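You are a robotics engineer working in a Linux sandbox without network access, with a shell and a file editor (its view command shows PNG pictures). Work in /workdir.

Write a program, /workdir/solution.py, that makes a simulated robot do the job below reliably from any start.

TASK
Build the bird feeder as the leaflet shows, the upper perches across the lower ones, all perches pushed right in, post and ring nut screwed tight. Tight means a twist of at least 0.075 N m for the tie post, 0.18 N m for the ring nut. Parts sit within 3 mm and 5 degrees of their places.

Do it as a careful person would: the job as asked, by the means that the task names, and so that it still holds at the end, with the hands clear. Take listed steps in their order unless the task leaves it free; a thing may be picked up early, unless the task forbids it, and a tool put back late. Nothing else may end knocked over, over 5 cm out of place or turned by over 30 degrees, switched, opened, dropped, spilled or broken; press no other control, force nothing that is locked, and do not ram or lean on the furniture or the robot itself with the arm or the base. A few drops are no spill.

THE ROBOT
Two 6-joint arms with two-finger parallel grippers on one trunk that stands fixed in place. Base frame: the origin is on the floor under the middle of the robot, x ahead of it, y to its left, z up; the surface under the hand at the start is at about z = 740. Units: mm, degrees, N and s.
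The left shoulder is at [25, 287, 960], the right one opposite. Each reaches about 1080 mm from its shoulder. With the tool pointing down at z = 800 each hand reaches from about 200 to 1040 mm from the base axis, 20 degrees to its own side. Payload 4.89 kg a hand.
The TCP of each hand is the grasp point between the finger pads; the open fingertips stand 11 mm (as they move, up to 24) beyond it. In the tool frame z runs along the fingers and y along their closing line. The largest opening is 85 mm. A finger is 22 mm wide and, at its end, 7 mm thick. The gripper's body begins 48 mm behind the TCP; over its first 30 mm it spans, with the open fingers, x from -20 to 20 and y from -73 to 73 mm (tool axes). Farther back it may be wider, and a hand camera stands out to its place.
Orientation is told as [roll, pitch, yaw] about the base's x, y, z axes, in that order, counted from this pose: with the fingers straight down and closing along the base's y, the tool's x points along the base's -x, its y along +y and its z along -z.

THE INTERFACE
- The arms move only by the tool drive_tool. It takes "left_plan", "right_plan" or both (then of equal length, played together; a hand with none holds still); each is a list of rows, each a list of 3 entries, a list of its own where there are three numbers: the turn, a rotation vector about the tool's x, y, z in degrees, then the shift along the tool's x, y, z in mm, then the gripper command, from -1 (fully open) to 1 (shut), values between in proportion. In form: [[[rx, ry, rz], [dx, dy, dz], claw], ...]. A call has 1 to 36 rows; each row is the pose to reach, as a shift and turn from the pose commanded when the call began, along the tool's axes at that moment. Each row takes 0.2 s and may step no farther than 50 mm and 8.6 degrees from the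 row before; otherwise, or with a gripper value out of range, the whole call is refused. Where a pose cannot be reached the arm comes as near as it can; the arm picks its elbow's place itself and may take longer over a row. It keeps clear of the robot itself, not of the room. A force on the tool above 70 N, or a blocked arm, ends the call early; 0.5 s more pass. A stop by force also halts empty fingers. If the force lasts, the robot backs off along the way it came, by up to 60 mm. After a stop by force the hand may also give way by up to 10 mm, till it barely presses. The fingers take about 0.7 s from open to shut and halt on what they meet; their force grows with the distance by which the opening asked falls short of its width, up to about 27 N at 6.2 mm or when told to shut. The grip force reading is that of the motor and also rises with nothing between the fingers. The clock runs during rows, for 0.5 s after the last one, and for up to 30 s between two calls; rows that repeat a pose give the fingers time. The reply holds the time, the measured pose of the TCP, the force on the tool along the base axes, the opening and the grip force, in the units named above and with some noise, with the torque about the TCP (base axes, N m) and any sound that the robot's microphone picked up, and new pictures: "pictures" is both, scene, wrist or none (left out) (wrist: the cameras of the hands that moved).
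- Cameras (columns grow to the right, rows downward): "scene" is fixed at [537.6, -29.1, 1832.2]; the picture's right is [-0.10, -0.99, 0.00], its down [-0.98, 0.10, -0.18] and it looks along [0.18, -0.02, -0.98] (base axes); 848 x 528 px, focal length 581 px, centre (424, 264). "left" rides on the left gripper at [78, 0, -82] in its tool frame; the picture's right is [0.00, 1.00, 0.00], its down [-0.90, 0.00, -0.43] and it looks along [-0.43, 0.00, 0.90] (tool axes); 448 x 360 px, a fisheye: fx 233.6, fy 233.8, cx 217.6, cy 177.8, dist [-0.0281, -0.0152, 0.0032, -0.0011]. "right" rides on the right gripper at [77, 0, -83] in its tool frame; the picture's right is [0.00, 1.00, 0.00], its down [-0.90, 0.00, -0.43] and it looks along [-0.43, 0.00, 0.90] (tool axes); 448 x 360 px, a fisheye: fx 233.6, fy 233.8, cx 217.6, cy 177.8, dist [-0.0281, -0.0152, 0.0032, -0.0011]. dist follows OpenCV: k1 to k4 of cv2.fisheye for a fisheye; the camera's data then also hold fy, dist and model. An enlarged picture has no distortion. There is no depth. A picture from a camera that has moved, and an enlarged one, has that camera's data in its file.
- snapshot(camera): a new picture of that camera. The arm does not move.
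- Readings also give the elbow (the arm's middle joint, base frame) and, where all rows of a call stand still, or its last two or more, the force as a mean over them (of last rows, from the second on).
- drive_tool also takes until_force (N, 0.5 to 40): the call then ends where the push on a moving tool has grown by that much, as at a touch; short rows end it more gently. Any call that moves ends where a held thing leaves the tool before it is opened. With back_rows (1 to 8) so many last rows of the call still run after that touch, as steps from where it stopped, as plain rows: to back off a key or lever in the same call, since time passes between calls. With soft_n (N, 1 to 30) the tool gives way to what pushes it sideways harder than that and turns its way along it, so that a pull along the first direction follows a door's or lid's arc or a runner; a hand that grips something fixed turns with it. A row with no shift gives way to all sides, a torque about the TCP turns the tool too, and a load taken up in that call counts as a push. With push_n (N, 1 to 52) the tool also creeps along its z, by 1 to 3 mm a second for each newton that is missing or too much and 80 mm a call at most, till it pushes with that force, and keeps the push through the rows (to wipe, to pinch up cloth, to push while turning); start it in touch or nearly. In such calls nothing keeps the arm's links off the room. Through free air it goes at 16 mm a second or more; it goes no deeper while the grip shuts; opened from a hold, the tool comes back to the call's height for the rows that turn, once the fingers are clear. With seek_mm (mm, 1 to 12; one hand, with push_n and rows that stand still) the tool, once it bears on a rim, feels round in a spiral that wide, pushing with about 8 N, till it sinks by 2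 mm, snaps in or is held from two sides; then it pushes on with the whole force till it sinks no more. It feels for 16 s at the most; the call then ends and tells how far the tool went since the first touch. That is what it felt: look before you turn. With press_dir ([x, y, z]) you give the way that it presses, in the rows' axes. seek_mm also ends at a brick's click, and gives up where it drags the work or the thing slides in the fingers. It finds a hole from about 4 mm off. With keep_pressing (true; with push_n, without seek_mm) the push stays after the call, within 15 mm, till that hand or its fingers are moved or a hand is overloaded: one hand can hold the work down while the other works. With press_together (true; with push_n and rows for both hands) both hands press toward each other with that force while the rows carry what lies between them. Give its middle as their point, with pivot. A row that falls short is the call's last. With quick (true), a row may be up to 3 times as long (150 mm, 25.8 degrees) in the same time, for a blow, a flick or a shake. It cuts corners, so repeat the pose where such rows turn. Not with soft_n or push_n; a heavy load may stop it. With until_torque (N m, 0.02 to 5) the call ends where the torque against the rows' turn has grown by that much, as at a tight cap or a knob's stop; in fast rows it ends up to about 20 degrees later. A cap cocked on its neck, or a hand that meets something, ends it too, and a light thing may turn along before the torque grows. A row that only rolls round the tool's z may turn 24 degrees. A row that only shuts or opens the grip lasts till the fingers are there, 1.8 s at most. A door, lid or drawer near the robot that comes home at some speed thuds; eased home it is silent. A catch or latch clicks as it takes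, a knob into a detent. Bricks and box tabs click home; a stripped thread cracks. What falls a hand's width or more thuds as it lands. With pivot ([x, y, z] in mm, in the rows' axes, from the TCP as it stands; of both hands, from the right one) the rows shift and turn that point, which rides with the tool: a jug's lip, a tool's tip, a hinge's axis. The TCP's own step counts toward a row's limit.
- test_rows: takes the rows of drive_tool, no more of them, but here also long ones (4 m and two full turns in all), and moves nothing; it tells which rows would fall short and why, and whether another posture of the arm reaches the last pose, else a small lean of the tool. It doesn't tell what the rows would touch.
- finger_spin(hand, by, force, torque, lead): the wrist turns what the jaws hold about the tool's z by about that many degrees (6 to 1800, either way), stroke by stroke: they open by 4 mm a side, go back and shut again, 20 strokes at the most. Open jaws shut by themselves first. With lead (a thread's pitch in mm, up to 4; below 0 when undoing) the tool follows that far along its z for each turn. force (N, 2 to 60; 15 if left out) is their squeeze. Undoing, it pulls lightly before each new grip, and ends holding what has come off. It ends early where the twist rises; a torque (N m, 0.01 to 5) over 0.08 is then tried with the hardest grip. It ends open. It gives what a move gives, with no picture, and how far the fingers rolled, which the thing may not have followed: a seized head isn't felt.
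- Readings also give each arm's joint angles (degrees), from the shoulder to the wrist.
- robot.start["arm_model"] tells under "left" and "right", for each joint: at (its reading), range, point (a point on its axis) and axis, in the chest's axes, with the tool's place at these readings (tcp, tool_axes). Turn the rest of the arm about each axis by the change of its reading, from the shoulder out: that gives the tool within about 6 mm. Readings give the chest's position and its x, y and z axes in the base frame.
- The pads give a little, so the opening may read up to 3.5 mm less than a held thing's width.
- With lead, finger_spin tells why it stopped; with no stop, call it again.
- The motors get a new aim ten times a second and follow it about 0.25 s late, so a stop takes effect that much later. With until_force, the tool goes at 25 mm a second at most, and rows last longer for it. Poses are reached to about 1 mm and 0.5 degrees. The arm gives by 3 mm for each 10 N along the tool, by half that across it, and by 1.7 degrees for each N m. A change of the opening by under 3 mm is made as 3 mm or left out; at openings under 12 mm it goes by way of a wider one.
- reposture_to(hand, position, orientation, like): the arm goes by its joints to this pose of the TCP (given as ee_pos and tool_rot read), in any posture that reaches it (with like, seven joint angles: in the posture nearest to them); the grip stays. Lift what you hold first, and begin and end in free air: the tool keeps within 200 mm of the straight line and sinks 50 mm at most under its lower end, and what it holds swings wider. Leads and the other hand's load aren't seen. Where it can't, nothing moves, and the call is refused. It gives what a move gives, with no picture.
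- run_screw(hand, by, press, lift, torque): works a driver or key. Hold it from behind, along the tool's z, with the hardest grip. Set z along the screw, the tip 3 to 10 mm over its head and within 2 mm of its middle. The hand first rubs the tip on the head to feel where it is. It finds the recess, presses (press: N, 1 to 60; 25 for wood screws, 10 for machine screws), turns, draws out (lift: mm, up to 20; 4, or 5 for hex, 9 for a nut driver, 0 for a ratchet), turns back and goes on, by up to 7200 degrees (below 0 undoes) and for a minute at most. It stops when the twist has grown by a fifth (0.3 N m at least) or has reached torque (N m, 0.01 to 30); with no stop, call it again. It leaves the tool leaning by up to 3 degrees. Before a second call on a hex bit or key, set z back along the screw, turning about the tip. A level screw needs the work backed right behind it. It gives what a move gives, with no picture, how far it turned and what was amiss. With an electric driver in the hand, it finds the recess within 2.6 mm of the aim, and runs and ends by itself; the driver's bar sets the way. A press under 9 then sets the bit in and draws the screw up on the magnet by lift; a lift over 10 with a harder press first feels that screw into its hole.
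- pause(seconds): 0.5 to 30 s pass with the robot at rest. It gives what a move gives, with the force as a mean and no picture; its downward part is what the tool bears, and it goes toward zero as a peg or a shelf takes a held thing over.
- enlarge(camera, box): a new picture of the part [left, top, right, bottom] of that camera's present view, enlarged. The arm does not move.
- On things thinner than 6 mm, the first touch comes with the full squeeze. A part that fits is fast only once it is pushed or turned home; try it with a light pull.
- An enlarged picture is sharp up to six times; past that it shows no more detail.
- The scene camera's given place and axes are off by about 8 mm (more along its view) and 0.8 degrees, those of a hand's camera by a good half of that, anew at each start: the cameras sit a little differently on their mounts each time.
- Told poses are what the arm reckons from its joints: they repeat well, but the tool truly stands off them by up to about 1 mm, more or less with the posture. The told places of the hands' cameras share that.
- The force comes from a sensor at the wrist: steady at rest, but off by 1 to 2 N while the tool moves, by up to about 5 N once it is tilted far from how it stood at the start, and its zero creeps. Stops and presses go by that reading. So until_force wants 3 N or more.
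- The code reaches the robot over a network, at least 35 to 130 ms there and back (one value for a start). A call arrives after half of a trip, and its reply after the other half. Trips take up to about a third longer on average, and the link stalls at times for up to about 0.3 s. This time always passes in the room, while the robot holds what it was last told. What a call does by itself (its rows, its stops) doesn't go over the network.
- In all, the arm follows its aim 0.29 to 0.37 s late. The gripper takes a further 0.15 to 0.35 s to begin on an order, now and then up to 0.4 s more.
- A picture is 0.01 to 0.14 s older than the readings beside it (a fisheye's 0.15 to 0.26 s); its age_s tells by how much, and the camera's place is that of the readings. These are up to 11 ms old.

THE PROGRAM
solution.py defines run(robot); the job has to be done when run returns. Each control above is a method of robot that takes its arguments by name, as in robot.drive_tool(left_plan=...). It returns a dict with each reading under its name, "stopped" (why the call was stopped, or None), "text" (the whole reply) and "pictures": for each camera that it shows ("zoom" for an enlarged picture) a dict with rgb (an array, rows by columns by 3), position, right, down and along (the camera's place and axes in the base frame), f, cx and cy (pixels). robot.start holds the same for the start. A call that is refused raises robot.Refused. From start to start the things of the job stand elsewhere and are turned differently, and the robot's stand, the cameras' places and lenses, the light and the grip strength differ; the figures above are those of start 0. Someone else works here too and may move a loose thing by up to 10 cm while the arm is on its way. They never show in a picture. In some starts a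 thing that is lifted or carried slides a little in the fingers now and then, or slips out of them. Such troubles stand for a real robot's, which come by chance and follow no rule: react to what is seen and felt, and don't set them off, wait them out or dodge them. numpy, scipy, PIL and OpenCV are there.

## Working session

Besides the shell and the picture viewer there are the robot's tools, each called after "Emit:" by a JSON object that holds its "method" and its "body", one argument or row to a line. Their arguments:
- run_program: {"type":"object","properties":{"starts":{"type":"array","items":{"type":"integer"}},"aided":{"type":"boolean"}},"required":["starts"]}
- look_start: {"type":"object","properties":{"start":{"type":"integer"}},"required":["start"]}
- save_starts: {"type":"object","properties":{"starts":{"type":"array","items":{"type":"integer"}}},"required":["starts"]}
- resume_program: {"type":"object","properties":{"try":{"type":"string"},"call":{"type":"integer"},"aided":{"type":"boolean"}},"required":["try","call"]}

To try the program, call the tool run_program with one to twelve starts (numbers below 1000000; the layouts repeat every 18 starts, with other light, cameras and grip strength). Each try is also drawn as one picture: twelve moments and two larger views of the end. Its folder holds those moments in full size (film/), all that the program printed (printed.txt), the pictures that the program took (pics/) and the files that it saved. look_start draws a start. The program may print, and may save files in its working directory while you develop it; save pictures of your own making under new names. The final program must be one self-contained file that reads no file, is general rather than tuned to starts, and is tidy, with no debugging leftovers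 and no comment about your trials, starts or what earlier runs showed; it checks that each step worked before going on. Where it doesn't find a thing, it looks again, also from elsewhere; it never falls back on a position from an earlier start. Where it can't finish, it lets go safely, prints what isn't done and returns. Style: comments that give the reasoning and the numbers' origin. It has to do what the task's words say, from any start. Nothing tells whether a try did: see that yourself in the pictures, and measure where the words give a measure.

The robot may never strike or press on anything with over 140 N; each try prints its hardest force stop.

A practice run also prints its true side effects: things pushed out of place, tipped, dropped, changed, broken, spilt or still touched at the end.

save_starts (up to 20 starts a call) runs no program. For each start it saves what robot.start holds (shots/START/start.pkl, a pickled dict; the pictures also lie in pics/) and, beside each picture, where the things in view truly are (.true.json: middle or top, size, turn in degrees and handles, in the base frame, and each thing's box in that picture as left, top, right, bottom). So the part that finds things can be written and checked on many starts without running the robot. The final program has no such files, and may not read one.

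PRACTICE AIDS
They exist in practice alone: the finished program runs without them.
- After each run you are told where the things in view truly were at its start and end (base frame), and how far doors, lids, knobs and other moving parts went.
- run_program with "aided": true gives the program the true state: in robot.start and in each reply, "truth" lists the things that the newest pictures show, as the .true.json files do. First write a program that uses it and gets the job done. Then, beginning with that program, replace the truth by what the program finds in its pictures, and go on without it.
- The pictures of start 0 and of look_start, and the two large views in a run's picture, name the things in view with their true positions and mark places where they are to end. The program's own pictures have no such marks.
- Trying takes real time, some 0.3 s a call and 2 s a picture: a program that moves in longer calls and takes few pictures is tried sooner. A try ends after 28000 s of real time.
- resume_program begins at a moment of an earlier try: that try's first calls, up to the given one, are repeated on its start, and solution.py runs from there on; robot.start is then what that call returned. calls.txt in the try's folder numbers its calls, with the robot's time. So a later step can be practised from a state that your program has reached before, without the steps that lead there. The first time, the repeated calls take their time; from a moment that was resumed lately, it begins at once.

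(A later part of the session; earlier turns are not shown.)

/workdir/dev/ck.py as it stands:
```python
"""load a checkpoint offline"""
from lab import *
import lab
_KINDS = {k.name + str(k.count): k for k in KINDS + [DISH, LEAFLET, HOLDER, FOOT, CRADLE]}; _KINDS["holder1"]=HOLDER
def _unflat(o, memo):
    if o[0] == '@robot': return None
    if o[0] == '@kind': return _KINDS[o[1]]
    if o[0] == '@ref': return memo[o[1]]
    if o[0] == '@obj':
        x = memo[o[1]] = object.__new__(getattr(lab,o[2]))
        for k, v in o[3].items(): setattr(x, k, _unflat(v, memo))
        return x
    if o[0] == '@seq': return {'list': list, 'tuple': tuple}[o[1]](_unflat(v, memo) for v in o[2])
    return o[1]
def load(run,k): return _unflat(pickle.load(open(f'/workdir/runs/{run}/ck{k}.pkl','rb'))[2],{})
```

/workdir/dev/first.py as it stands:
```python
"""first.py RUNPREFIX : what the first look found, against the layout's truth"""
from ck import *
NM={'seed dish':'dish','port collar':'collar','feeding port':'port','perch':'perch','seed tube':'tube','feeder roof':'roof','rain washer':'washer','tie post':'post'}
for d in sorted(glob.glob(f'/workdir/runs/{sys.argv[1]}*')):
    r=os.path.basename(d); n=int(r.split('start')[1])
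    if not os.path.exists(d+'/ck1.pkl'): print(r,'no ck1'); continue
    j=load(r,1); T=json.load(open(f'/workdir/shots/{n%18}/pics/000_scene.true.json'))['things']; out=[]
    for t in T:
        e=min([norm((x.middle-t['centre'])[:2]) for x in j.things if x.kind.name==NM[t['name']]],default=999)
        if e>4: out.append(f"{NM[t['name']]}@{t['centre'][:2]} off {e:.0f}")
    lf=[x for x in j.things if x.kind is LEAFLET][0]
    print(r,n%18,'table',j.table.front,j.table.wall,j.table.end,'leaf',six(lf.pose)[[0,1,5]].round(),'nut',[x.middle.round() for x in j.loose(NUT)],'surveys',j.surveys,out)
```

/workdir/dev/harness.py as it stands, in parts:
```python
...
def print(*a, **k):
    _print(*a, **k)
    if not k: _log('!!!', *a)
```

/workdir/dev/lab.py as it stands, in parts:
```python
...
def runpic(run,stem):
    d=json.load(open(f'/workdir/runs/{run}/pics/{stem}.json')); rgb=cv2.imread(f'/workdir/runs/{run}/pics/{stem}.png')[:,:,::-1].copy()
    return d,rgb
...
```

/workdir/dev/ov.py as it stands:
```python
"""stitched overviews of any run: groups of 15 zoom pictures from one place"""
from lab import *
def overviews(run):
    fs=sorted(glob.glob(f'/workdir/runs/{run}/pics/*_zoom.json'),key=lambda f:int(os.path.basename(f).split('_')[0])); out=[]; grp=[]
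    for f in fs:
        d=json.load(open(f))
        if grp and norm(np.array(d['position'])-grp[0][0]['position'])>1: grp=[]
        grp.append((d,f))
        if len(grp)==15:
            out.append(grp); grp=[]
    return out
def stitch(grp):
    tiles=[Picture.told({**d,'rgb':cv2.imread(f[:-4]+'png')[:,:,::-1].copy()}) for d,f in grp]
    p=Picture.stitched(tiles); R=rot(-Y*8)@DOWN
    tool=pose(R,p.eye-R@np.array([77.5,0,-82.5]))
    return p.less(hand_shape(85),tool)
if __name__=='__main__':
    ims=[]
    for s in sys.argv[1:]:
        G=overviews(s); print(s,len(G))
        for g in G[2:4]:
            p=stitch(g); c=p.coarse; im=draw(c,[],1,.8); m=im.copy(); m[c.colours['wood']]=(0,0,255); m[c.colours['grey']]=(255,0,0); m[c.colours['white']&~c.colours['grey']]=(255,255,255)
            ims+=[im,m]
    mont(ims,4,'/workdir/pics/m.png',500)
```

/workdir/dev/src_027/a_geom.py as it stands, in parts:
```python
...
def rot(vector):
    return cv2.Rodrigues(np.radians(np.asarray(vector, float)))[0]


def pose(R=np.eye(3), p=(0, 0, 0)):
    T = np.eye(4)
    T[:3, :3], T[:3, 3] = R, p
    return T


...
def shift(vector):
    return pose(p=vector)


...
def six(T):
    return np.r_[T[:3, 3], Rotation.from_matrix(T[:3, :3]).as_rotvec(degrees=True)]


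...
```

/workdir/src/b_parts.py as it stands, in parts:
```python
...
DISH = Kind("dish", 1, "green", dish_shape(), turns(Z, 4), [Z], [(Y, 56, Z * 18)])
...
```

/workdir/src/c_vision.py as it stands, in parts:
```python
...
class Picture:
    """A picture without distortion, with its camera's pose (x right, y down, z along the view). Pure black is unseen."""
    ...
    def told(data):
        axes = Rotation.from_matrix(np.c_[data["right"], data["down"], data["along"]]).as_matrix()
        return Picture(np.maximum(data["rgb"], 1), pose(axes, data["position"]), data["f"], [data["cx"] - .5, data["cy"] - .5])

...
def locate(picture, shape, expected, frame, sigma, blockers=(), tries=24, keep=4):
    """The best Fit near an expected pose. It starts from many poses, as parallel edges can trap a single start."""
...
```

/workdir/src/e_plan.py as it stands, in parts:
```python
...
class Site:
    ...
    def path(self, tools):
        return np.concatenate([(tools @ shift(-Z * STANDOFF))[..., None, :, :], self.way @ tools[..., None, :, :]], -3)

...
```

Emit:
{"method": "run_program", "body": {
  "starts": [126,127,128,129,130,131,132,133,134,135,136,137],
  "aided": true
}}

```text
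start 126: the program ran to its end; ended at 84 s after 88 calls; force stops 0; side effects: none; picture: runs/028_start126/film.png
truly, at the start (base frame, mm): seed dish middle [792.0, 3.0, 754.0], turned -99.0 degrees; port collar middle [874.0, 362.0, 781.0], turned 66.0 degrees; feeding port middle [783.0, 351.0, 763.0], turned 136.0 degrees; perch middle [661.0, -253.0, 762.0], turned -85.0 degrees; feeding port middle [680.0, 87.0, 754.0], turned 24.0 degrees; perch middle [703.0, -249.0, 762.0], turned -85.0 degrees; seed tube middle [772.0, 281.0, 769.0], turned 72.0 degrees; port collar middle [881.0, 211.0, 781.0], turned -30.0 degrees; feeding port middle [700.0, 375.0, 763.0], turned 79.0 degrees; perch middle [745.0, -245.0, 762.0], turned -85.0 degrees; feeding port middle [715.0, 118.0, 752.0], turned 38.0 degrees; perch middle [787.0, -241.0, 762.0], turned -85.0 degrees; seed tube middle [754.0, 194.0, 769.0], turned -92.0 degrees; feeder roof middle [940.0, -343.0, 765.0], turned 176.0 degrees; rain washer middle [766.0, -360.0, 753.0], turned -103.0 degrees; tie post middle [776.0, -402.0, 866.0], turned -85.0 degrees
truly, at the end (base frame, mm): seed dish middle [792.0, 3.0, 754.0], turned -99.0 degrees; port collar middle [874.0, 362.0, 781.0], turned 66.0 degrees; feeding port middle [783.0, 351.0, 763.0], turned 136.0 degrees; perch middle [661.0, -253.0, 762.0], turned -85.0 degrees; feeding port middle [680.0, 87.0, 754.0], turned 24.0 degrees; perch middle [703.0, -249.0, 762.0], turned -85.0 degrees; seed tube middle [772.0, 281.0, 769.0], turned 72.0 degrees; port collar middle [881.0, 211.0, 781.0], turned -30.0 degrees; feeding port middle [700.0, 375.0, 763.0], turned 79.0 degrees; perch middle [745.0, -245.0, 762.0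], turned -85.0 degrees; feeding port middle [715.0, 118.0, 752.0], turned 38.0 degrees; perch middle [787.0, -241.0, 762.0], turned -85.0 degrees; seed tube middle [754.0, 194.0, 769.0], turned -92.0 degrees; feeder roof middle [940.0, -343.0, 765.0], turned 176.0 degrees; rain washer middle [766.0, -360.0, 753.0], turned -103.0 degrees; tie post middle [776.0, -402.0, 866.0], turned -85.0 degrees

start 127: the program ran to its end; ended at 83 s after 88 calls; force stops 0; side effects: none; picture: runs/028_start127/film.png
truly, at the start (base frame, mm): seed dish middle [840.0, 73.0, 754.0], turned -106.0 degrees; port collar middle [913.0, 413.0, 781.0], turned 11.0 degrees; feeding port middle [730.0, 230.0, 763.0], turned 174.0 degrees; perch middle [720.0, -168.0, 762.0], turned -90.0 degrees; feeding port middle [691.0, 357.0, 763.0], turned -174.0 degrees; perch middle [762.0, -168.0, 762.0], turned -90.0 degrees; seed tube middle [754.0, 339.0, 769.0], turned 15.0 degrees; port collar middle [1007.0, 316.0, 772.0], turned 3.0 degrees; feeding port middle [781.0, 443.0, 763.0], turned 22.0 degrees; perch middle [804.0, -168.0, 762.0], turned -90.0 degrees; feeding port middle [857.0, 255.0, 763.0], turned 50.0 degrees; perch middle [846.0, -168.0, 762.0], turned -90.0 degrees; seed tube middle [787.0, 220.0, 769.0], turned -176.0 degrees; feeder roof middle [993.0, -260.0, 765.0], turned -21.0 degrees; rain washer middle [859.0, -352.0, 753.0], turned 176.0 degrees; tie post middle [820.0, -328.0, 866.0], turned -90.0 degrees
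truly, at the end (base frame, mm): seed dish middle [840.0, 73.0, 754.0], turned -106.0 degrees; port collar middle [913.0, 413.0, 781.0], turned 11.0 degrees; feeding port middle [730.0, 230.0, 763.0], turned 174.0 degrees; perch middle [720.0, -168.0, 762.0], turned -90.0 degrees; feeding port middle [691.0, 357.0, 763.0], turned -174.0 degrees; perch middle [762.0, -168.0, 762.0], turned -90.0 degrees; seed tube middle [754.0, 339.0, 769.0], turned 15.0 degrees; port collar middle [1007.0, 316.0, 772.0], turned 3.0 degrees; feeding port middle [781.0, 443.0, 763.0], turned 22.0 degrees; perch middle [804.0, -168.0, 762.0], turned -90.0 degrees; feeding port middle [857.0, 255.0, 763.0], turned 50.0 degrees; perch middle [846.0, -168.0, 762.0], turned -90.0 degrees; seed tube middle [787.0, 220.0, 769.0], turned -176.0 degrees; feeder roof middle [993.0, -260.0, 765.0], turned -21.0 degrees; rain washer middle [859.0, -352.0, 753.0], turned 176.0 degrees; tie post middle [820.0, -328.0, 866.0], turned -90.0 degrees

start 128: the program ran to its end; ended at 215 s after 196 calls; force stops 0; side effects: none; picture: runs/028_start128/film.png
truly, at the start (base frame, mm): seed dish middle [777.0, -8.0, 754.0], turned -57.0 degrees; port collar middle [889.0, 382.0, 781.0], turned 89.0 degrees; feeding port middle [826.0, 309.0, 763.0], turned 51.0 degrees; perch middle [670.0, -218.0, 762.0], turned -90.0 degrees; feeding port middle [666.0, 387.0, 763.0], turned -159.0 degrees; perch middle [712.0, -218.0, 762.0], turned -90.0 degrees; seed tube middle [764.0, 288.0, 769.0], turned 102.0 degrees; port collar middle [900.0, 287.0, 781.0], turned 37.0 degrees; feeding port middle [671.0, 232.0, 763.0], turned 92.0 degrees; perch middle [754.0, -218.0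, 762.0], turned -90.0 degrees; feeding port middle [711.0, 173.0, 763.0], turned -174.0 degrees; perch middle [796.0, -218.0, 762.0], turned -90.0 degrees; seed tube middle [818.0, 184.0, 769.0], turned -64.0 degrees; feeder roof middle [884.0, -348.0, 767.0], turned -104.0 degrees; rain washer middle [636.0, -322.0, 753.0], turned -115.0 degrees; tie post middle [770.0, -378.0, 866.0], turned -90.0 degrees
truly, at the end (base frame, mm): seed dish middle [777.0, -8.0, 754.0], turned -57.0 degrees; port collar middle [889.0, 382.0, 781.0], turned 89.0 degrees; feeding port middle [826.0, 309.0, 763.0], turned 51.0 degrees; perch middle [670.0, -218.0, 762.0], turned -90.0 degrees; feeding port middle [666.0, 387.0, 763.0], turned -159.0 degrees; perch middle [712.0, -218.0, 762.0], turned -90.0 degrees; seed tube middle [764.0, 288.0, 769.0], turned 102.0 degrees; port collar middle [900.0, 287.0, 781.0], turned 37.0 degrees; feeding port middle [671.0, 232.0, 763.0], turned 92.0 degrees; perch middle [754.0, -218.0, 762.0], turned -90.0 degrees; feeding port middle [711.0, 173.0, 763.0], turned -174.0 degrees; perch middle [796.0, -218.0, 762.0], turned -90.0 degrees; seed tube middle [818.0, 184.0, 769.0], turned -64.0 degrees; feeder roof middle [884.0, -348.0, 767.0], turned -104.0 degrees; rain washer middle [636.0, -322.0, 753.0], turned -115.0 degrees; tie post middle [770.0, -378.0, 866.0], turned -90.0 degrees
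first look: the dish is not where it was
first look: the right camera's views of the dish disagree

start 129: the program ran to its end; ended at 82 s after 88 calls; force stops 0; side effects: none; picture: runs/028_start129/film.png
truly, at the start (base frame, mm): seed dish middle [805.0, 1.0, 754.0], turned -91.0 degrees; port collar middle [926.0, 395.0, 776.0], turned 50.0 degrees; feeding port middle [686.0, 369.0, 763.0], turned -108.0 degrees; perch middle [667.0, -194.0, 762.0], turned -84.0 degrees; feeding port middle [755.0, 207.0, 763.0], turned -26.0 degrees; perch middle [709.0, -190.0, 762.0], turned -84.0 degrees; seed tube middle [744.0, 306.0, 769.0], turned -94.0 degrees; port collar middle [932.0, 210.0, 777.0], turned -13.0 degrees; feeding port middle [642.0, 290.0, 763.0], turned 81.0 degrees; perch middle [751.0, -185.0, 762.0], turned -84.0 degrees; feeding port middle [671.0, 410.0, 763.0], turned 92.0 degrees; perch middle [793.0, -181.0, 762.0], turned -84.0 degrees; seed tube middle [662.0, 127.0, 760.0], turned -171.0 degrees; feeder roof middle [911.0, -270.0, 767.0], turned -160.0 degrees; rain washer middle [717.0, -332.0, 753.0], turned 76.0 degrees; tie post middle [784.0, -342.0, 866.0], turned -84.0 degrees
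truly, at the end (base frame, mm): seed dish middle [805.0, 1.0, 754.0], turned -91.0 degrees; port collar middle [926.0, 395.0, 776.0], turned 50.0 degrees; feeding port middle [686.0, 369.0, 763.0], turned -108.0 degrees; perch middle [667.0, -194.0, 762.0], turned -84.0 degrees; feeding port middle [755.0, 207.0, 763.0], turned -26.0 degrees; perch middle [709.0, -190.0, 762.0], turned -84.0 degrees; seed tube middle [744.0, 306.0, 769.0], turned -94.0 degrees; port collar middle [932.0, 210.0, 777.0], turned -13.0 degrees; feeding port middle [642.0, 290.0, 763.0], turned 81.0 degrees; perch middle [751.0, -185.0, 762.0], turned -84.0 degrees; feeding port middle [671.0, 410.0, 763.0], turned 92.0 degrees; perch middle [793.0, -181.0, 762.0], turned -84.0 degrees; seed tube middle [662.0, 127.0, 760.0], turned -171.0 degrees; feeder roof middle [911.0, -270.0, 767.0], turned -160.0 degrees; rain washer middle [717.0, -332.0, 753.0], turned 76.0 degrees; tie post middle [784.0, -342.0, 866.0], turned -84.0 degrees

start 130: the program ran to its end; ended at 86 s after 88 calls; force stops 0; side effects: none; picture: runs/028_start130/film.png
truly, at the start (base frame, mm): seed dish middle [791.0, 7.0, 754.0], turned -73.0 degrees; port collar middle [956.0, 430.0, 772.0], turned 99.0 degrees; feeding port middle [789.0, 361.0, 763.0], turned 67.0 degrees; perch middle [663.0, -172.0, 762.0], turned -90.0 degrees; feeding port middle [652.0, 308.0, 763.0], turned -135.0 degrees; perch middle [705.0, -172.0, 762.0], turned -90.0 degrees; seed tube middle [759.0, 432.0, 769.0], turned -145.0 degrees; port collar middle [922.0, 254.0, 778.0], turned -179.0 degrees; feeding port middle [681.0, 253.0, 763.0], turned -61.0 degrees; perch middle [747.0, -172.0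, 762.0], turned -90.0 degrees; feeding port middle [828.0, 270.0, 763.0], turned -114.0 degrees; perch middle [789.0, -173.0, 762.0], turned -90.0 degrees; seed tube middle [755.0, 242.0, 769.0], turned 21.0 degrees; feeder roof middle [916.0, -293.0, 767.0], turned -173.0 degrees; rain washer middle [662.0, -346.0, 753.0], turned -77.0 degrees; tie post middle [762.0, -332.0, 866.0], turned -90.0 degrees
truly, at the end (base frame, mm): seed dish middle [791.0, 7.0, 754.0], turned -73.0 degrees; port collar middle [956.0, 430.0, 772.0], turned 99.0 degrees; feeding port middle [789.0, 361.0, 763.0], turned 67.0 degrees; perch middle [663.0, -172.0, 762.0], turned -90.0 degrees; feeding port middle [652.0, 308.0, 763.0], turned -135.0 degrees; perch middle [705.0, -172.0, 762.0], turned -90.0 degrees; seed tube middle [759.0, 432.0, 769.0], turned -145.0 degrees; port collar middle [922.0, 254.0, 778.0], turned -179.0 degrees; feeding port middle [681.0, 253.0, 763.0], turned -61.0 degrees; perch middle [747.0, -172.0, 762.0], turned -90.0 degrees; feeding port middle [828.0, 270.0, 763.0], turned -114.0 degrees; perch middle [789.0, -173.0, 762.0], turned -90.0 degrees; seed tube middle [755.0, 242.0, 769.0], turned 21.0 degrees; feeder roof middle [916.0, -293.0, 767.0], turned -173.0 degrees; rain washer middle [662.0, -346.0, 753.0], turned -77.0 degrees; tie post middle [762.0, -332.0, 866.0], turned -90.0 degrees

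start 131: the program ran to its end; ended at 84 s after 88 calls; force stops 0; side effects: none; picture: runs/028_start131/film.png
truly, at the start (base frame, mm): seed dish middle [795.0, -15.0, 754.0], turned -114.0 degrees; port collar middle [839.0, 302.0, 781.0], turned 157.0 degrees; feeding port middle [647.0, 288.0, 763.0], turned -6.0 degrees; perch middle [670.0, -218.0, 762.0], turned -90.0 degrees; feeding port middle [764.0, 382.0, 763.0], turned -33.0 degrees; perch middle [712.0, -218.0, 762.0], turned -90.0 degrees; seed tube middle [672.0, 388.0, 769.0], turned -18.0 degrees; port collar middle [879.0, 168.0, 781.0], turned 40.0 degrees; feeding port middle [705.0, 209.0, 763.0], turned 27.0 degrees; perch middle [754.0, -218.0, 762.0], turned -90.0 degrees; feeding port middle [776.0, 178.0, 763.0], turned 24.0 degrees; perch middle [796.0, -218.0, 762.0], turned -90.0 degrees; seed tube middle [658.0, 87.0, 760.0], turned 176.0 degrees; feeder roof middle [911.0, -324.0, 767.0], turned -33.0 degrees; rain washer middle [709.0, -296.0, 753.0], turned 81.0 degrees; tie post middle [770.0, -378.0, 866.0], turned -90.0 degrees
truly, at the end (base frame, mm): seed dish middle [795.0, -15.0, 754.0], turned -114.0 degrees; port collar middle [839.0, 302.0, 781.0], turned 157.0 degrees; feeding port middle [647.0, 288.0, 763.0], turned -6.0 degrees; perch middle [670.0, -218.0, 762.0], turned -90.0 degrees; feeding port middle [764.0, 382.0, 763.0], turned -33.0 degrees; perch middle [712.0, -218.0, 762.0], turned -90.0 degrees; seed tube middle [672.0, 388.0, 769.0], turned -18.0 degrees; port collar middle [879.0, 168.0, 781.0], turned 40.0 degrees; feeding port middle [705.0, 209.0, 763.0], turned 27.0 degrees; perch middle [754.0, -218.0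, 762.0], turned -90.0 degrees; feeding port middle [776.0, 178.0, 763.0], turned 24.0 degrees; perch middle [796.0, -218.0, 762.0], turned -90.0 degrees; seed tube middle [658.0, 87.0, 760.0], turned 176.0 degrees; feeder roof middle [911.0, -324.0, 767.0], turned -33.0 degrees; rain washer middle [709.0, -296.0, 753.0], turned 81.0 degrees; tie post middle [770.0, -378.0, 866.0], turned -90.0 degrees

start 132: the program ran to its end; ended at 81 s after 88 calls; force stops 0; side effects: none; picture: runs/028_start132/film.png
truly, at the start (base frame, mm): seed dish middle [874.0, -126.0, 754.0], turned -97.0 degrees; port collar middle [910.0, 232.0, 781.0], turned -67.0 degrees; feeding port middle [761.0, 290.0, 763.0], turned -128.0 degrees; perch middle [721.0, -337.0, 762.0], turned -87.0 degrees; feeding port middle [844.0, 19.0, 754.0], turned -100.0 degrees; perch middle [763.0, -334.0, 762.0], turned -87.0 degrees; seed tube middle [801.0, 154.0, 769.0], turned -156.0 degrees; port collar middle [963.0, 59.0, 776.0], turned 79.0 degrees; feeding port middle [833.0, 271.0, 763.0], turned 22.0 degrees; perch middle [805.0, -332.0, 762.0], turned -87.0 degrees; feeding port middle [699.0, 214.0, 763.0], turned -114.0 degrees; perch middle [847.0, -330.0, 762.0], turned -87.0 degrees; seed tube middle [703.0, 64.0, 769.0], turned -132.0 degrees; feeder roof middle [983.0, -424.0, 767.0], turned -16.0 degrees; rain washer middle [788.0, -478.0, 753.0], turned 112.0 degrees; tie post middle [830.0, -490.0, 866.0], turned -87.0 degrees
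truly, at the end (base frame, mm): seed dish middle [874.0, -126.0, 754.0], turned -97.0 degrees; port collar middle [910.0, 232.0, 781.0], turned -67.0 degrees; feeding port middle [761.0, 290.0, 763.0], turned -128.0 degrees; perch middle [721.0, -337.0, 762.0], turned -87.0 degrees; feeding port middle [844.0, 19.0, 754.0], turned -100.0 degrees; perch middle [763.0, -334.0, 762.0], turned -87.0 degrees; seed tube middle [801.0, 154.0, 769.0], turned -156.0 degrees; port collar middle [963.0, 59.0, 776.0], turned 79.0 degrees; feeding port middle [833.0, 271.0, 763.0], turned 22.0 degrees; perch middle [805.0, -332.0, 762.0], turned -87.0 degrees; feeding port middle [699.0, 214.0, 763.0], turned -114.0 degrees; perch middle [847.0, -330.0, 762.0], turned -87.0 degrees; seed tube middle [703.0, 64.0, 769.0], turned -132.0 degrees; feeder roof middle [983.0, -424.0, 767.0], turned -16.0 degrees; rain washer middle [788.0, -478.0, 753.0], turned 112.0 degrees; tie post middle [830.0, -490.0, 866.0], turned -87.0 degrees

start 133: the program ran to its end; ended at 83 s after 88 calls; force stops 0; side effects: none; picture: runs/028_start133/film.png
truly, at the start (base frame, mm): seed dish middle [841.0, -91.0, 754.0], turned -119.0 degrees; port collar middle [904.0, 322.0, 781.0], turned -173.0 degrees; feeding port middle [871.0, 264.0, 763.0], turned 92.0 degrees; perch middle [697.0, -295.0, 762.0], turned -91.0 degrees; feeding port middle [708.0, 223.0, 763.0], turned -26.0 degrees; perch middle [739.0, -296.0, 762.0], turned -91.0 degrees; seed tube middle [791.0, 282.0, 769.0], turned -122.0 degrees; port collar middle [944.0, 163.0, 781.0], turned -36.0 degrees; feeding port middle [693.0, 33.0, 754.0], turned 33.0 degrees; perch middle [781.0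, -297.0, 762.0], turned -91.0 degrees; feeding port middle [829.0, 89.0, 763.0], turned 177.0 degrees; perch middle [823.0, -297.0, 762.0], turned -91.0 degrees; seed tube middle [729.0, 130.0, 769.0], turned -170.0 degrees; feeder roof middle [1056.0, -351.0, 758.0], turned 13.0 degrees; rain washer middle [831.0, -402.0, 753.0], turned 10.0 degrees; tie post middle [794.0, -456.0, 866.0], turned -91.0 degrees
truly, at the end (base frame, mm): seed dish middle [841.0, -91.0, 754.0], turned -119.0 degrees; port collar middle [904.0, 322.0, 781.0], turned -173.0 degrees; feeding port middle [871.0, 264.0, 763.0], turned 92.0 degrees; perch middle [697.0, -295.0, 762.0], turned -91.0 degrees; feeding port middle [708.0, 223.0, 763.0], turned -26.0 degrees; perch middle [739.0, -296.0, 762.0], turned -91.0 degrees; seed tube middle [791.0, 282.0, 769.0], turned -122.0 degrees; port collar middle [944.0, 163.0, 781.0], turned -36.0 degrees; feeding port middle [693.0, 33.0, 754.0], turned 33.0 degrees; perch middle [781.0, -297.0, 762.0], turned -91.0 degrees; feeding port middle [829.0, 89.0, 763.0], turned 177.0 degrees; perch middle [823.0, -297.0, 762.0], turned -91.0 degrees; seed tube middle [729.0, 130.0, 769.0], turned -170.0 degrees; feeder roof middle [1056.0, -351.0, 758.0], turned 13.0 degrees; rain washer middle [831.0, -402.0, 753.0], turned 10.0 degrees; tie post middle [794.0, -456.0, 866.0], turned -91.0 degrees

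start 134: the program ran to its end; ended at 87 s after 88 calls; force stops 0; side effects: none; picture: runs/028_start134/film.png
truly, at the start (base frame, mm): seed dish middle [763.0, -71.0, 754.0], turned -89.0 degrees; port collar middle [886.0, 324.0, 776.0], turned -106.0 degrees; feeding port middle [644.0, 179.0, 763.0], turned -133.0 degrees; perch middle [682.0, -268.0, 762.0], turned -94.0 degrees; feeding port middle [750.0, 338.0, 763.0], turned -77.0 degrees; perch middle [724.0, -271.0, 762.0], turned -94.0 degrees; seed tube middle [716.0, 98.0, 769.0], turned 74.0 degrees; port collar middle [867.0, 239.0, 781.0], turned -164.0 degrees; feeding port middle [797.0, 103.0, 763.0], turned -180.0 degrees; perch middle [766.0, -273.0, 762.0], turned -94.0 degrees; feeding port middle [799.0, 177.0, 763.0], turned -14.0 degrees; perch middle [808.0, -276.0, 762.0], turned -94.0 degrees; seed tube middle [673.0, 245.0, 769.0], turned 5.0 degrees; feeder roof middle [960.0, -379.0, 763.0], turned -69.0 degrees; rain washer middle [673.0, -455.0, 753.0], turned -40.0 degrees; tie post middle [771.0, -434.0, 866.0], turned -94.0 degrees
truly, at the end (base frame, mm): seed dish middle [763.0, -71.0, 754.0], turned -89.0 degrees; port collar middle [886.0, 324.0, 776.0], turned -106.0 degrees; feeding port middle [644.0, 179.0, 763.0], turned -133.0 degrees; perch middle [682.0, -268.0, 762.0], turned -94.0 degrees; feeding port middle [750.0, 338.0, 763.0], turned -77.0 degrees; perch middle [724.0, -271.0, 762.0], turned -94.0 degrees; seed tube middle [716.0, 98.0, 769.0], turned 74.0 degrees; port collar middle [867.0, 239.0, 781.0], turned -164.0 degrees; feeding port middle [797.0, 103.0, 763.0], turned -180.0 degrees; perch middle [766.0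, -273.0, 762.0], turned -94.0 degrees; feeding port middle [799.0, 177.0, 763.0], turned -14.0 degrees; perch middle [808.0, -276.0, 762.0], turned -94.0 degrees; seed tube middle [673.0, 245.0, 769.0], turned 5.0 degrees; feeder roof middle [960.0, -379.0, 763.0], turned -69.0 degrees; rain washer middle [673.0, -455.0, 753.0], turned -40.0 degrees; tie post middle [771.0, -434.0, 866.0], turned -94.0 degrees

start 135: the program ran to its end; ended at 81 s after 88 calls; force stops 0; side effects: none; picture: runs/028_start135/film.png
truly, at the start (base frame, mm): seed dish middle [854.0, 10.0, 754.0], turned -118.0 degrees; port collar middle [962.0, 358.0, 781.0], turned -90.0 degrees; feeding port middle [757.0, 395.0, 763.0], turned 144.0 degrees; perch middle [779.0, -212.0, 762.0], turned -92.0 degrees; feeding port middle [759.0, 194.0, 763.0], turned -17.0 degrees; perch middle [821.0, -214.0, 762.0], turned -92.0 degrees; seed tube middle [745.0, 318.0, 769.0], turned -99.0 degrees; port collar middle [1011.0, 142.0, 776.0], turned 51.0 degrees; feeding port middle [919.0, 274.0, 763.0], turned 47.0 degrees; perch middle [863.0, -215.0, 762.0], turned -92.0 degrees; feeding port middle [798.0, 110.0, 755.0], turned 14.0 degrees; perch middle [905.0, -216.0, 762.0], turned -92.0 degrees; seed tube middle [866.0, 348.0, 769.0], turned -110.0 degrees; feeder roof middle [1006.0, -330.0, 767.0], turned 81.0 degrees; rain washer middle [765.0, -296.0, 753.0], turned -154.0 degrees; tie post middle [875.0, -375.0, 866.0], turned -92.0 degrees
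truly, at the end (base frame, mm): seed dish middle [854.0, 10.0, 754.0], turned -118.0 degrees; port collar middle [962.0, 358.0, 781.0], turned -90.0 degrees; feeding port middle [757.0, 395.0, 763.0], turned 144.0 degrees; perch middle [779.0, -212.0, 762.0], turned -92.0 degrees; feeding port middle [759.0, 194.0, 763.0], turned -17.0 degrees; perch middle [821.0, -214.0, 762.0], turned -92.0 degrees; seed tube middle [745.0, 318.0, 769.0], turned -99.0 degrees; port collar middle [1011.0, 142.0, 776.0], turned 51.0 degrees; feeding port middle [919.0, 274.0, 763.0], turned 47.0 degrees; perch middle [863.0, -215.0, 762.0], turned -92.0 degrees; feeding port middle [798.0, 110.0, 755.0], turned 14.0 degrees; perch middle [905.0, -216.0, 762.0], turned -92.0 degrees; seed tube middle [866.0, 348.0, 769.0], turned -110.0 degrees; feeder roof middle [1006.0, -330.0, 767.0], turned 81.0 degrees; rain washer middle [765.0, -296.0, 753.0], turned -154.0 degrees; tie post middle [875.0, -375.0, 866.0], turned -92.0 degrees

start 136: the program ran to its end; ended at 88 s after 88 calls; force stops 0; side effects: none; picture: runs/028_start136/film.png
truly, at the start (base frame, mm): seed dish middle [818.0, -130.0, 754.0], turned -53.0 degrees; port collar middle [895.0, 174.0, 781.0], turned 74.0 degrees; feeding port middle [694.0, 82.0, 763.0], turned -6.0 degrees; perch middle [726.0, -340.0, 762.0], turned -87.0 degrees; feeding port middle [736.0, 154.0, 763.0], turned 146.0 degrees; perch middle [768.0, -338.0, 762.0], turned -87.0 degrees; seed tube middle [808.0, 295.0, 769.0], turned 32.0 degrees; port collar middle [958.0, 21.0, 776.0], turned 177.0 degrees; feeding port middle [796.0, 186.0, 763.0], turned 46.0 degrees; perch middle [810.0, -336.0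, 762.0], turned -87.0 degrees; feeding port middle [720.0, 7.0, 752.0], turned 74.0 degrees; perch middle [852.0, -334.0, 762.0], turned -87.0 degrees; seed tube middle [805.0, 32.0, 768.0], turned -46.0 degrees; feeder roof middle [929.0, -452.0, 767.0], turned -87.0 degrees; rain washer middle [759.0, -430.0, 753.0], turned -140.0 degrees; tie post middle [833.0, -495.0, 866.0], turned -87.0 degrees
truly, at the end (base frame, mm): seed dish middle [818.0, -130.0, 754.0], turned -53.0 degrees; port collar middle [895.0, 174.0, 781.0], turned 74.0 degrees; feeding port middle [694.0, 82.0, 763.0], turned -6.0 degrees; perch middle [726.0, -340.0, 762.0], turned -87.0 degrees; feeding port middle [736.0, 154.0, 763.0], turned 146.0 degrees; perch middle [768.0, -338.0, 762.0], turned -87.0 degrees; seed tube middle [808.0, 295.0, 769.0], turned 32.0 degrees; port collar middle [958.0, 21.0, 776.0], turned 177.0 degrees; feeding port middle [796.0, 186.0, 763.0], turned 46.0 degrees; perch middle [810.0, -336.0, 762.0], turned -87.0 degrees; feeding port middle [720.0, 7.0, 752.0], turned 74.0 degrees; perch middle [852.0, -334.0, 762.0], turned -87.0 degrees; seed tube middle [805.0, 32.0, 768.0], turned -46.0 degrees; feeder roof middle [929.0, -452.0, 767.0], turned -87.0 degrees; rain washer middle [759.0, -430.0, 753.0], turned -140.0 degrees; tie post middle [833.0, -495.0, 866.0], turned -87.0 degrees

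start 137: the program ran to its end; ended at 79 s after 88 calls; force stops 0; side effects: none; picture: runs/028_start137/film.png
truly, at the start (base frame, mm): seed dish middle [870.0, 24.0, 754.0], turned -112.0 degrees; port collar middle [983.0, 361.0, 776.0], turned -111.0 degrees; feeding port middle [690.0, 348.0, 763.0], turned -166.0 degrees; perch middle [718.0, -219.0, 762.0], turned -92.0 degrees; feeding port middle [815.0, 394.0, 763.0], turned 58.0 degrees; perch middle [760.0, -221.0, 762.0], turned -92.0 degrees; seed tube middle [859.0, 216.0, 769.0], turned -118.0 degrees; port collar middle [951.0, 251.0, 776.0], turned 83.0 degrees; feeding port middle [749.0, 309.0, 763.0], turned 173.0 degrees; perch middle [802.0, -223.0, 762.0], turned -92.0 degrees; feeding port middle [701.0, 87.0, 754.0], turned 149.0 degrees; perch middle [844.0, -225.0, 762.0], turned -92.0 degrees; seed tube middle [766.0, 215.0, 769.0], turned 129.0 degrees; feeder roof middle [1034.0, -327.0, 759.0], turned -65.0 degrees; rain washer middle [827.0, -323.0, 753.0], turned 20.0 degrees; tie post middle [811.0, -383.0, 866.0], turned -92.0 degrees
truly, at the end (base frame, mm): seed dish middle [870.0, 24.0, 754.0], turned -112.0 degrees; port collar middle [983.0, 361.0, 776.0], turned -111.0 degrees; feeding port middle [690.0, 348.0, 763.0], turned -166.0 degrees; perch middle [718.0, -219.0, 762.0], turned -92.0 degrees; feeding port middle [815.0, 394.0, 763.0], turned 58.0 degrees; perch middle [760.0, -221.0, 762.0], turned -92.0 degrees; seed tube middle [859.0, 216.0, 769.0], turned -118.0 degrees; port collar middle [951.0, 251.0, 776.0], turned 83.0 degrees; feeding port middle [749.0, 309.0, 763.0], turned 173.0 degrees; perch middle [802.0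, -223.0, 762.0], turned -92.0 degrees; feeding port middle [701.0, 87.0, 754.0], turned 149.0 degrees; perch middle [844.0, -225.0, 762.0], turned -92.0 degrees; seed tube middle [766.0, 215.0, 769.0], turned 129.0 degrees; feeder roof middle [1034.0, -327.0, 759.0], turned -65.0 degrees; rain washer middle [827.0, -323.0, 753.0], turned 20.0 degrees; tie post middle [811.0, -383.0, 866.0], turned -92.0 degrees
```

```bash
cd /workdir/dev; python3 first.py 028; cd ..; W=170 ./lg 028_start128 0 | grep -E "fit dish|!!!|recognised dish|mounts" | head -50
```

```text
028_start126 0 table 576.0 632.0 -644.0 leaf [1021.  -37.   11.] nut [array([ 680., -335.,  756.])] surveys 2 []
028_start127 1 table 628.0 676.0 -584.0 leaf [1034.   48.    0.] nut [array([ 691., -346.,  754.])] surveys 2 ['washer@[859.0, -352.0] off 234']
028_start128 2 table 576.0 628.0 -636.0 leaf [988.  92.  -1.] nut [array([ 677., -339.,  768.])] surveys 4 []
028_start129 3 table 576.0 684.0 -592.0 leaf [1021.   78.   -8.] nut [array([ 662., -279.,  757.])] surveys 2 []
028_start130 4 table 576.0 676.0 -588.0 leaf [978.  80.   0.] nut [array([ 674., -251.,  755.])] surveys 2 []
028_start131 5 table 576.0 628.0 -644.0 leaf [991.  59.   7.] nut [array([ 641., -395.,  754.])] surveys 2 []
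028_start132 6 table 628.0 536.0 -732.0 leaf [1069.  -54.  -11.] nut [array([ 705., -410.,  759.])] surveys 2 []
028_start133 7 table 628.0 576.0 -684.0 leaf [1066.  -17.   -1.] nut [array([ 701., -374.,  754.])] surveys 2 []
028_start134 8 table 576.0 576.0 -684.0 leaf [990. -12.   0.] nut [array([ 679., -378.,  755.])] surveys 2 []
028_start135 9 table 676.0 636.0 -636.0 leaf [1112.  -68.   -2.] nut [array([ 778., -357.,  757.])] surveys 2 []
028_start136 10 table 628.0 528.0 -728.0 leaf [1022.  -24.    1.] nut [array([ 721., -494.,  756.])] surveys 2 ['port@[736.0, 154.0] off 4']
028_start137 11 table 624.0 628.0 -636.0 leaf [1038.  -18.   10.] nut [array([ 708., -355.,  753.])] surveys 2 []
 recognised dish 0.62 at [782.2 -10.8 754.3] up [0. -0. 1.]
 #35 fit dish 0.50 n1106 at [773.9 -6.9 757.9] moved [-8.4 3.9 3.9 0. 0. -0.2] vs truth [-3.1 1.1 3.9]
 #37 fit dish 0.52 n1031 at [775.3 -10.9 758.4] moved [1.4 -4. 0.4 -0.1 0.1 -0. ] vs truth [-1.7 -2.9 4.4]
 #39 fit dish 0.52 n1057 at [777.3 -9.9 759.1] moved [2.1 1. 0.7 -0. -0.2 -0. ] vs truth [0.3 -1.9 5.1]
 #41 fit dish 0.53 n1024 at [777.5 -6.6 758.7] moved [0.2 3.3 -0.4 0.2 0. -0.1] vs truth [0.5 1.4 4.7]
 #43 fit dish 0.56 n1161 at [775.6 -10.7 758.9] moved [-1.9 -4.1 0.2 -0. 0. 0. ] vs truth [-1.4 -2.7 4.9]
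 #46 fit dish 0.28 n1162 at [777.6 -6.7 752.4] moved [-4.6 4.3 -1.6 0.4 -0.2 -0. ] vs truth [0.6 1.3 -1.6]
!!! first look: the dish is not where it was
 recognised dish 0.62 at [782.7 -11. 754.7] up [0. -0. 1.]
 #85 fit dish 0.48 n1107 at [776.5 -8.4 753.4] moved [-6.2 2.7 -0.6 -0. -0.3 -0. ] vs truth [-0.5 -0.4 -0.6]
 #87 fit dish 0.51 n1029 at [776.9 -8.7 753.4] moved [0.3 -0.3 0. 0. 0.3 -0.2] vs truth [-0.1 -0.7 -0.6]
 #89 fit dish 0.52 n1057 at [776.5 -8.6 753.6] moved [-0.4 0.1 0.2 0.1 -0. -0.1] vs truth [-0.5 -0.6 -0.4]
 #91 fit dish 0.53 n1024 at [776.6 -8.9 753.6] moved [0.1 -0.3 -0. 0.1 0. 0. ] vs truth [-0.4 -0.9 -0.4]
 #93 fit dish 0.56 n1161 at [776.4 -9.4 753.4] moved [-0.2 -0.5 -0.2 -0.1 -0.1 0.1] vs truth [-0.6 -1.4 -0.6]
 #96 fit dish 0.30 n1160 at [776.9 -4.5 752.5] moved [-5.4 6.5 -1.5 -0.2 -1.9 -0.6] vs truth [-0.1 3.5 -1.5]
 #98 fit dish 0.53 n1023 at [777.7 -4.7 744.7] moved [0.3 -0.2 -7.9 0.4 1.9 0.6] vs truth [0.7 3.3 -9.3]
 #100 fit dish 0.51 n1056 at [784.5 -7.9 745.8] moved [6.9 -3.2 1.2 -0.1 -0.3 0.1] vs truth [7.5 0.1 -8.2]
 #102 fit dish 0.50 n1029 at [778.2 -11.3 744.6] moved [-6.3 -3.5 -1.2 -0.4 0.1 -0. ] vs truth [1.2 -3.3 -9.4]
 #104 fit dish 0.51 n1157 at [779.5 -17. 748.7] moved [1.3 -5.7 4.1 -0. 0. 0. ] vs truth [2.5 -9. -5.3]
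!!! first look: the right camera's views of the dish disagree
 recognised dish 0.63 at [783. -9.9 754.5] up [0. 0. 1.]
 #143 fit dish 0.50 n1157 at [776.5 -8.7 753.7] moved [-6.4 1.2 -0.3 -0.1 -0.2 0.1] vs truth [-0.5 -0.7 -0.3]
 #145 fit dish 0.52 n1029 at [776.6 -8.9 753.5] moved [0. -0.2 -0.2 0.1 0.1 -0.1] vs truth [-0.4 -0.9 -0.5]
 #147 fit dish 0.52 n1057 at [776.6 -9. 753.7] moved [0.1 -0.2 0.2 -0.1 -0. -0.1] vs truth [-0.4 -1. -0.3]
 #149 fit dish 0.53 n1024 at [776.8 -8.7 753.6] moved [0.2 0.4 -0.1 0.1 -0. 0. ] vs truth [-0.2 -0.7 -0.4]
 #151 fit dish 0.54 n1161 at [776.3 -8.9 753.9] moved [-0.5 -0.3 0.2 -0.1 -0.1 -0. ] vs truth [-0.7 -0.9 -0.1]
 #154 fit dish 0.41 n1162 at [778.6 -0.5 749.4] moved [-4.5 9.3 -4.6 -0.1 0.3 0.2] vs truth [1.6 7.5 -4.6]
 #156 fit dish 0.52 n1024 at [777.9 -5.1 744.5] moved [-0.6 -4.5 -4.9 0.2 -0.1 -0.2] vs truth [0.9 2.9 -9.5]
 #158 fit dish 0.51 n1056 at [784.3 -7.7 746. ] moved [6.6 -2.6 1.6 -0.1 -0.4 0.1] vs truth [7.3 0.3 -8. ]
 #160 fit dish 0.49 n1031 at [778.5 -11.8 744.8] moved [-5.9 -4.2 -1.3 -0.3 0. -0. ] vs truth [1.5 -3.8 -9.2]
 #162 fit dish 0.50 n1157 at [779.8 -16.7 749. ] moved [1.4 -4.9 4.2 -0.1 0. 0. ] vs truth [2.8 -8.7 -5. ]
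mounts [[0.25, 0.84, 5.36, 0.01, 0.06, -0.23], [5.13, 0.16, -7.96, 0.22, 0.18, -0.01]]
```

```bash
cd /workdir; for s in 126 127 128 129 130 131 132 133 134 135 136 137; do echo -n "$s: "; awk '/#6[0-9] |#7[0-9] /{on=1} on' runs/028_start$s/log.txt | grep recognised | tail -n +1 | awk '{k=$2; m=$3; if(k=="ring"){m=$4}; printf "%s%s ", substr(k,1,2), substr(m,2)}' | tail -c 210; echo; done; grep "recognised washer" runs/028_start127/log.txt
cd dev; cat > t3.py <<'E'
from ov import *
for stem in ('046','096','154'):
    d,rgb=runpic('028_start128',stem+'_zoom'); p=Picture.told({**d,'rgb':rgb})
    dish=pose(rot(Z*-57),[782.5,-10.9,740])
    for sig,tries,keep in (([14,14,6,1,1,1.5],24,4),([14,14,9,.5,.5,1.5],60,8),([14,14,9,.5,.5,1],40,6)):
        t0=time.time(); f=locate(p,DISH.shape,dish,shift(dish[:3,3]),sig,[],tries,keep); print(stem,round(f.score,2),six(f.pose),round(time.time()-t0,1),end=' | ')
        f=locate(p,DISH.shape,f.pose,shift(dish[:3,3]),[3,3,5,1,1,1],[]); print(round(f.score,2),six(f.pose))
E
python3 t3.py
```

```text
126: ro.62 co.57 co.57 po.58 po.46 po.47 po.49 po.54 ri.54 pe.72 pe.73 pe.73 pe.75 fo.59 wa.64 tu.48 tu.49 
127: ro.64 co.43 co.46 co.45 co.47 co.44 co.45 co.46 po.56 po.55 po.56 po.56 ri.45 pe.65 pe.64 pe.64 pe.61 fo.58 wa.49 wa.44 wa.50 tu.45 tu.40 tu.61 tu.39 tu.32 tu.38 
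128: di.62 fo.56 di.63 fo.50 ro.72 co.51 co.50 po.65 po.55 po.52 po.64 ri.55 pe.59 pe.60 pe.57 pe.62 fo.50 wa.47 tu.54 tu.48 
129: ro.78 co.55 co.58 po.57 po.64 po.64 po.65 ri.54 pe.73 pe.71 pe.70 pe.72 fo.65 wa.71 tu.47 tu.69 tu.69 tu.36 tu.30 tu.39 tu.69 tu.38 tu.62 tu.64 
130: ro.73 co.62 co.49 po.66 po.63 po.65 po.76 ri.49 pe.67 pe.64 pe.65 pe.65 fo.60 wa.56 tu.60 tu.65 
131: ro.76 co.56 co.52 po.59 po.64 po.60 po.66 ri.55 pe.70 pe.71 pe.70 pe.70 fo.64 wa.62 tu.43 tu.42 tu.31 tu.31 tu.36 tu.32 tu.37 tu.30 tu.31 tu.31 tu.33 
132: ro.71 co.55 co.60 po.61 po.65 po.72 po.59 ri.48 pe.65 pe.63 pe.64 pe.64 fo.52 wa.66 tu.53 tu.50 
133: ro.71 co.52 co.58 po.52 po.75 po.55 po.73 ri.50 pe.62 pe.68 pe.67 pe.65 fo.52 wa.55 tu.64 tu.33 tu.33 tu.32 tu.34 tu.33 tu.33 tu.37 tu.31 tu.48 
134: ro.62 co.46 co.54 co.46 co.47 co.46 po.53 po.77 po.62 po.52 ri.44 ri.44 pe.70 pe.68 pe.68 pe.70 fo.57 wa.58 tu.60 tu.48 
135: co.43 co.48 co.45 co.44 co.44 po.38 po.57 po.50 po.47 po.62 po.46 po.36 po.46 po.42 po.48 ri.47 ri.47 pe.70 pe.68 pe.69 pe.71 fo.64 wa.53 tu.47 tu.39 tu.36 tu.38 tu.31 tu.31 tu.37 tu.37 tu.38 tu.30 tu.38 tu.31 
136: ro.76 co.61 co.56 po.67 po.49 po.63 po.62 ri.49 pe.61 pe.60 pe.62 pe.59 fo.47 wa.59 tu.60 tu.64 tu.49 
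137: ro.70 co.55 co.59 po.62 po.55 po.60 po.66 ri.56 pe.69 pe.70 pe.71 pe.70 fo.65 wa.57 tu.52 tu.54 
  recognised washer 0.49 at [ 617.1 -286.6  758.2] up [ 1.   0.3 -0.1]
  recognised washer 0.44 at [ 685.6 -305.5  756.8] up [ 1.  0. -0.]
  recognised washer 0.50 at [ 685.4 -195.6  756.8] up [ 1.  0. -0.]Traceback (most recent call last):
  File "/workdir/dev/t3.py", line 3, in <module>
    d,rgb=runpic('028_start128',stem+'_zoom'); p=Picture.told({**d,'rgb':rgb})
          ~~~~~~^^^^^^^^^^^^^^^^^^^^^^^^^^^^^
  File "/workdir/dev/lab.py", line 64, in runpic
    d=json.load(open(f'/workdir/runs/{run}/pics/{stem}.json')); rgb=cv2.imread(f'/workdir/runs/{run}/pics/{stem}.png')[:,:,::-1].copy()
                ~~~~^^^^^^^^^^^^^^^^^^^^^^^^^^^^^^^^^^^^^^^^^
FileNotFoundError: [Errno 2] No such file or directory: '/workdir/runs/028_start128/pics/046_zoom.json'
```

```bash
cd /workdir/dev; ls ../runs/028_start128/pics | grep json | sed -n '33,44p' | tr '\n' ' '; cat > t3.py <<'E'
from ov import *
fs=sorted(glob.glob('/workdir/runs/028_start128/pics/*_zoom.json'))
for f in [fs[i] for i in (35,36,71,72,111,112)]:
    stem=os.path.basename(f)[:3]
    d,rgb=runpic('028_start128',stem+'_zoom'); p=Picture.told({**d,'rgb':rgb})
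    dish=pose(rot(Z*-57),[782.5,-10.9,740])
    for sig,tries,keep in (([14,14,6,1,1,1.5],24,4),([14,14,9,.5,.5,1.5],60,8),([14,14,9,.5,.5,1],40,6)):
        t0=time.time(); f=locate(p,DISH.shape,dish,shift(dish[:3,3]),sig,[],tries,keep); print(stem,round(f.score,2),six(f.pose).round(1),round(time.time()-t0,1),end=' | ')
        f=locate(p,DISH.shape,f.pose,shift(dish[:3,3]),[3,3,5,1,1,1],[]); print(round(f.score,2),six(f.pose).round(1))
E
python3 t3.py
```

```text
033_zoom.json 037_zoom.json 040_zoom.json 042_zoom.json 045_zoom.json 047_zoom.json 051_zoom.json 058_zoom.json 059_zoom.json 060_zoom.json 061_zoom.json 062_zoom.json 051 0.41 [778.5  -0.8 735.5  -0.2   0.1 -56.5] 0.2 | 0.41 [778.5  -0.7 735.5  -0.2   0.1 -56.5]
051 0.41 [778.6  -0.7 735.4  -0.2   0.  -56.6] 0.3 | 0.41 [778.5  -0.7 735.5  -0.2   0.1 -56.5]
051 0.41 [778.6  -0.7 735.4  -0.2   0.  -56.6] 0.3 | 0.41 [778.5  -0.7 735.5  -0.2   0.1 -56.5]
058 0.42 [777.3 -10.3 737.5   0.   -0.2 -56.7] 0.2 | 0.42 [777.6 -10.7 736.8   0.   -0.4 -56.6]
058 0.42 [777.5 -11.3 735.5   0.   -0.  -56.7] 0.2 | 0.41 [777.9 -11.6 734.8   0.   -0.2 -56.7]
058 0.42 [777.7 -11.4 735.2   0.   -0.  -56.8] 0.2 | 0.41 [777.9 -11.7 734.5   0.   -0.2 -56.8]
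108 0.4 [778.4  -0.4 735.6  -0.2   0.3 -56.5] 0.2 | 0.4 [778.3  -0.4 735.6  -0.2   0.3 -56.4]
108 0.4 [778.4  -0.4 735.5  -0.1   0.2 -56.5] 0.4 | 0.4 [778.3  -0.4 735.5  -0.2   0.3 -56.4]
108 0.4 [778.4  -0.4 735.5  -0.1   0.2 -56.5] 0.3 | 0.4 [778.3  -0.4 735.5  -0.2   0.3 -56.4]
111 0.53 [777.7  -4.7 730.7   0.1   0.2 -56.6] 0.2 | 0.53 [777.6  -4.7 730.6   0.1   0.3 -56.6]
111 0.53 [777.7  -4.7 730.7   0.1   0.2 -56.6] 0.3 | 0.53 [777.6  -4.7 730.6   0.1   0.3 -56.6]
111 0.53 [777.7  -4.7 730.7   0.1   0.2 -56.6] 0.3 | 0.53 [777.6  -4.7 730.6   0.1   0.3 -56.6]
173 0.41 [778.5  -0.5 735.4  -0.2   0.2 -56.4] 0.2 | 0.41 [778.5  -0.5 735.4  -0.2   0.2 -56.4]
173 0.41 [778.5  -0.5 735.3  -0.1   0.2 -56.5] 0.3 | 0.41 [778.5  -0.5 735.4  -0.2   0.2 -56.4]
173 0.41 [778.5  -0.4 735.3  -0.1   0.2 -56.5] 0.2 | 0.41 [778.5  -0.5 735.4  -0.2   0.2 -56.4]
175 0.52 [777.8  -5.1 730.5   0.1   0.2 -56.6] 0.2 | 0.52 [777.8  -5.1 730.4   0.1   0.3 -56.6]
175 0.52 [777.8  -5.1 730.5   0.1   0.2 -56.6] 0.3 | 0.52 [777.8  -5.1 730.4   0.1   0.2 -56.6]
175 0.52 [777.8  -5.1 730.5   0.1   0.2 -56.7] 0.2 | 0.52 [777.8  -5.1 730.4   0.1   0.2 -56.6]
```

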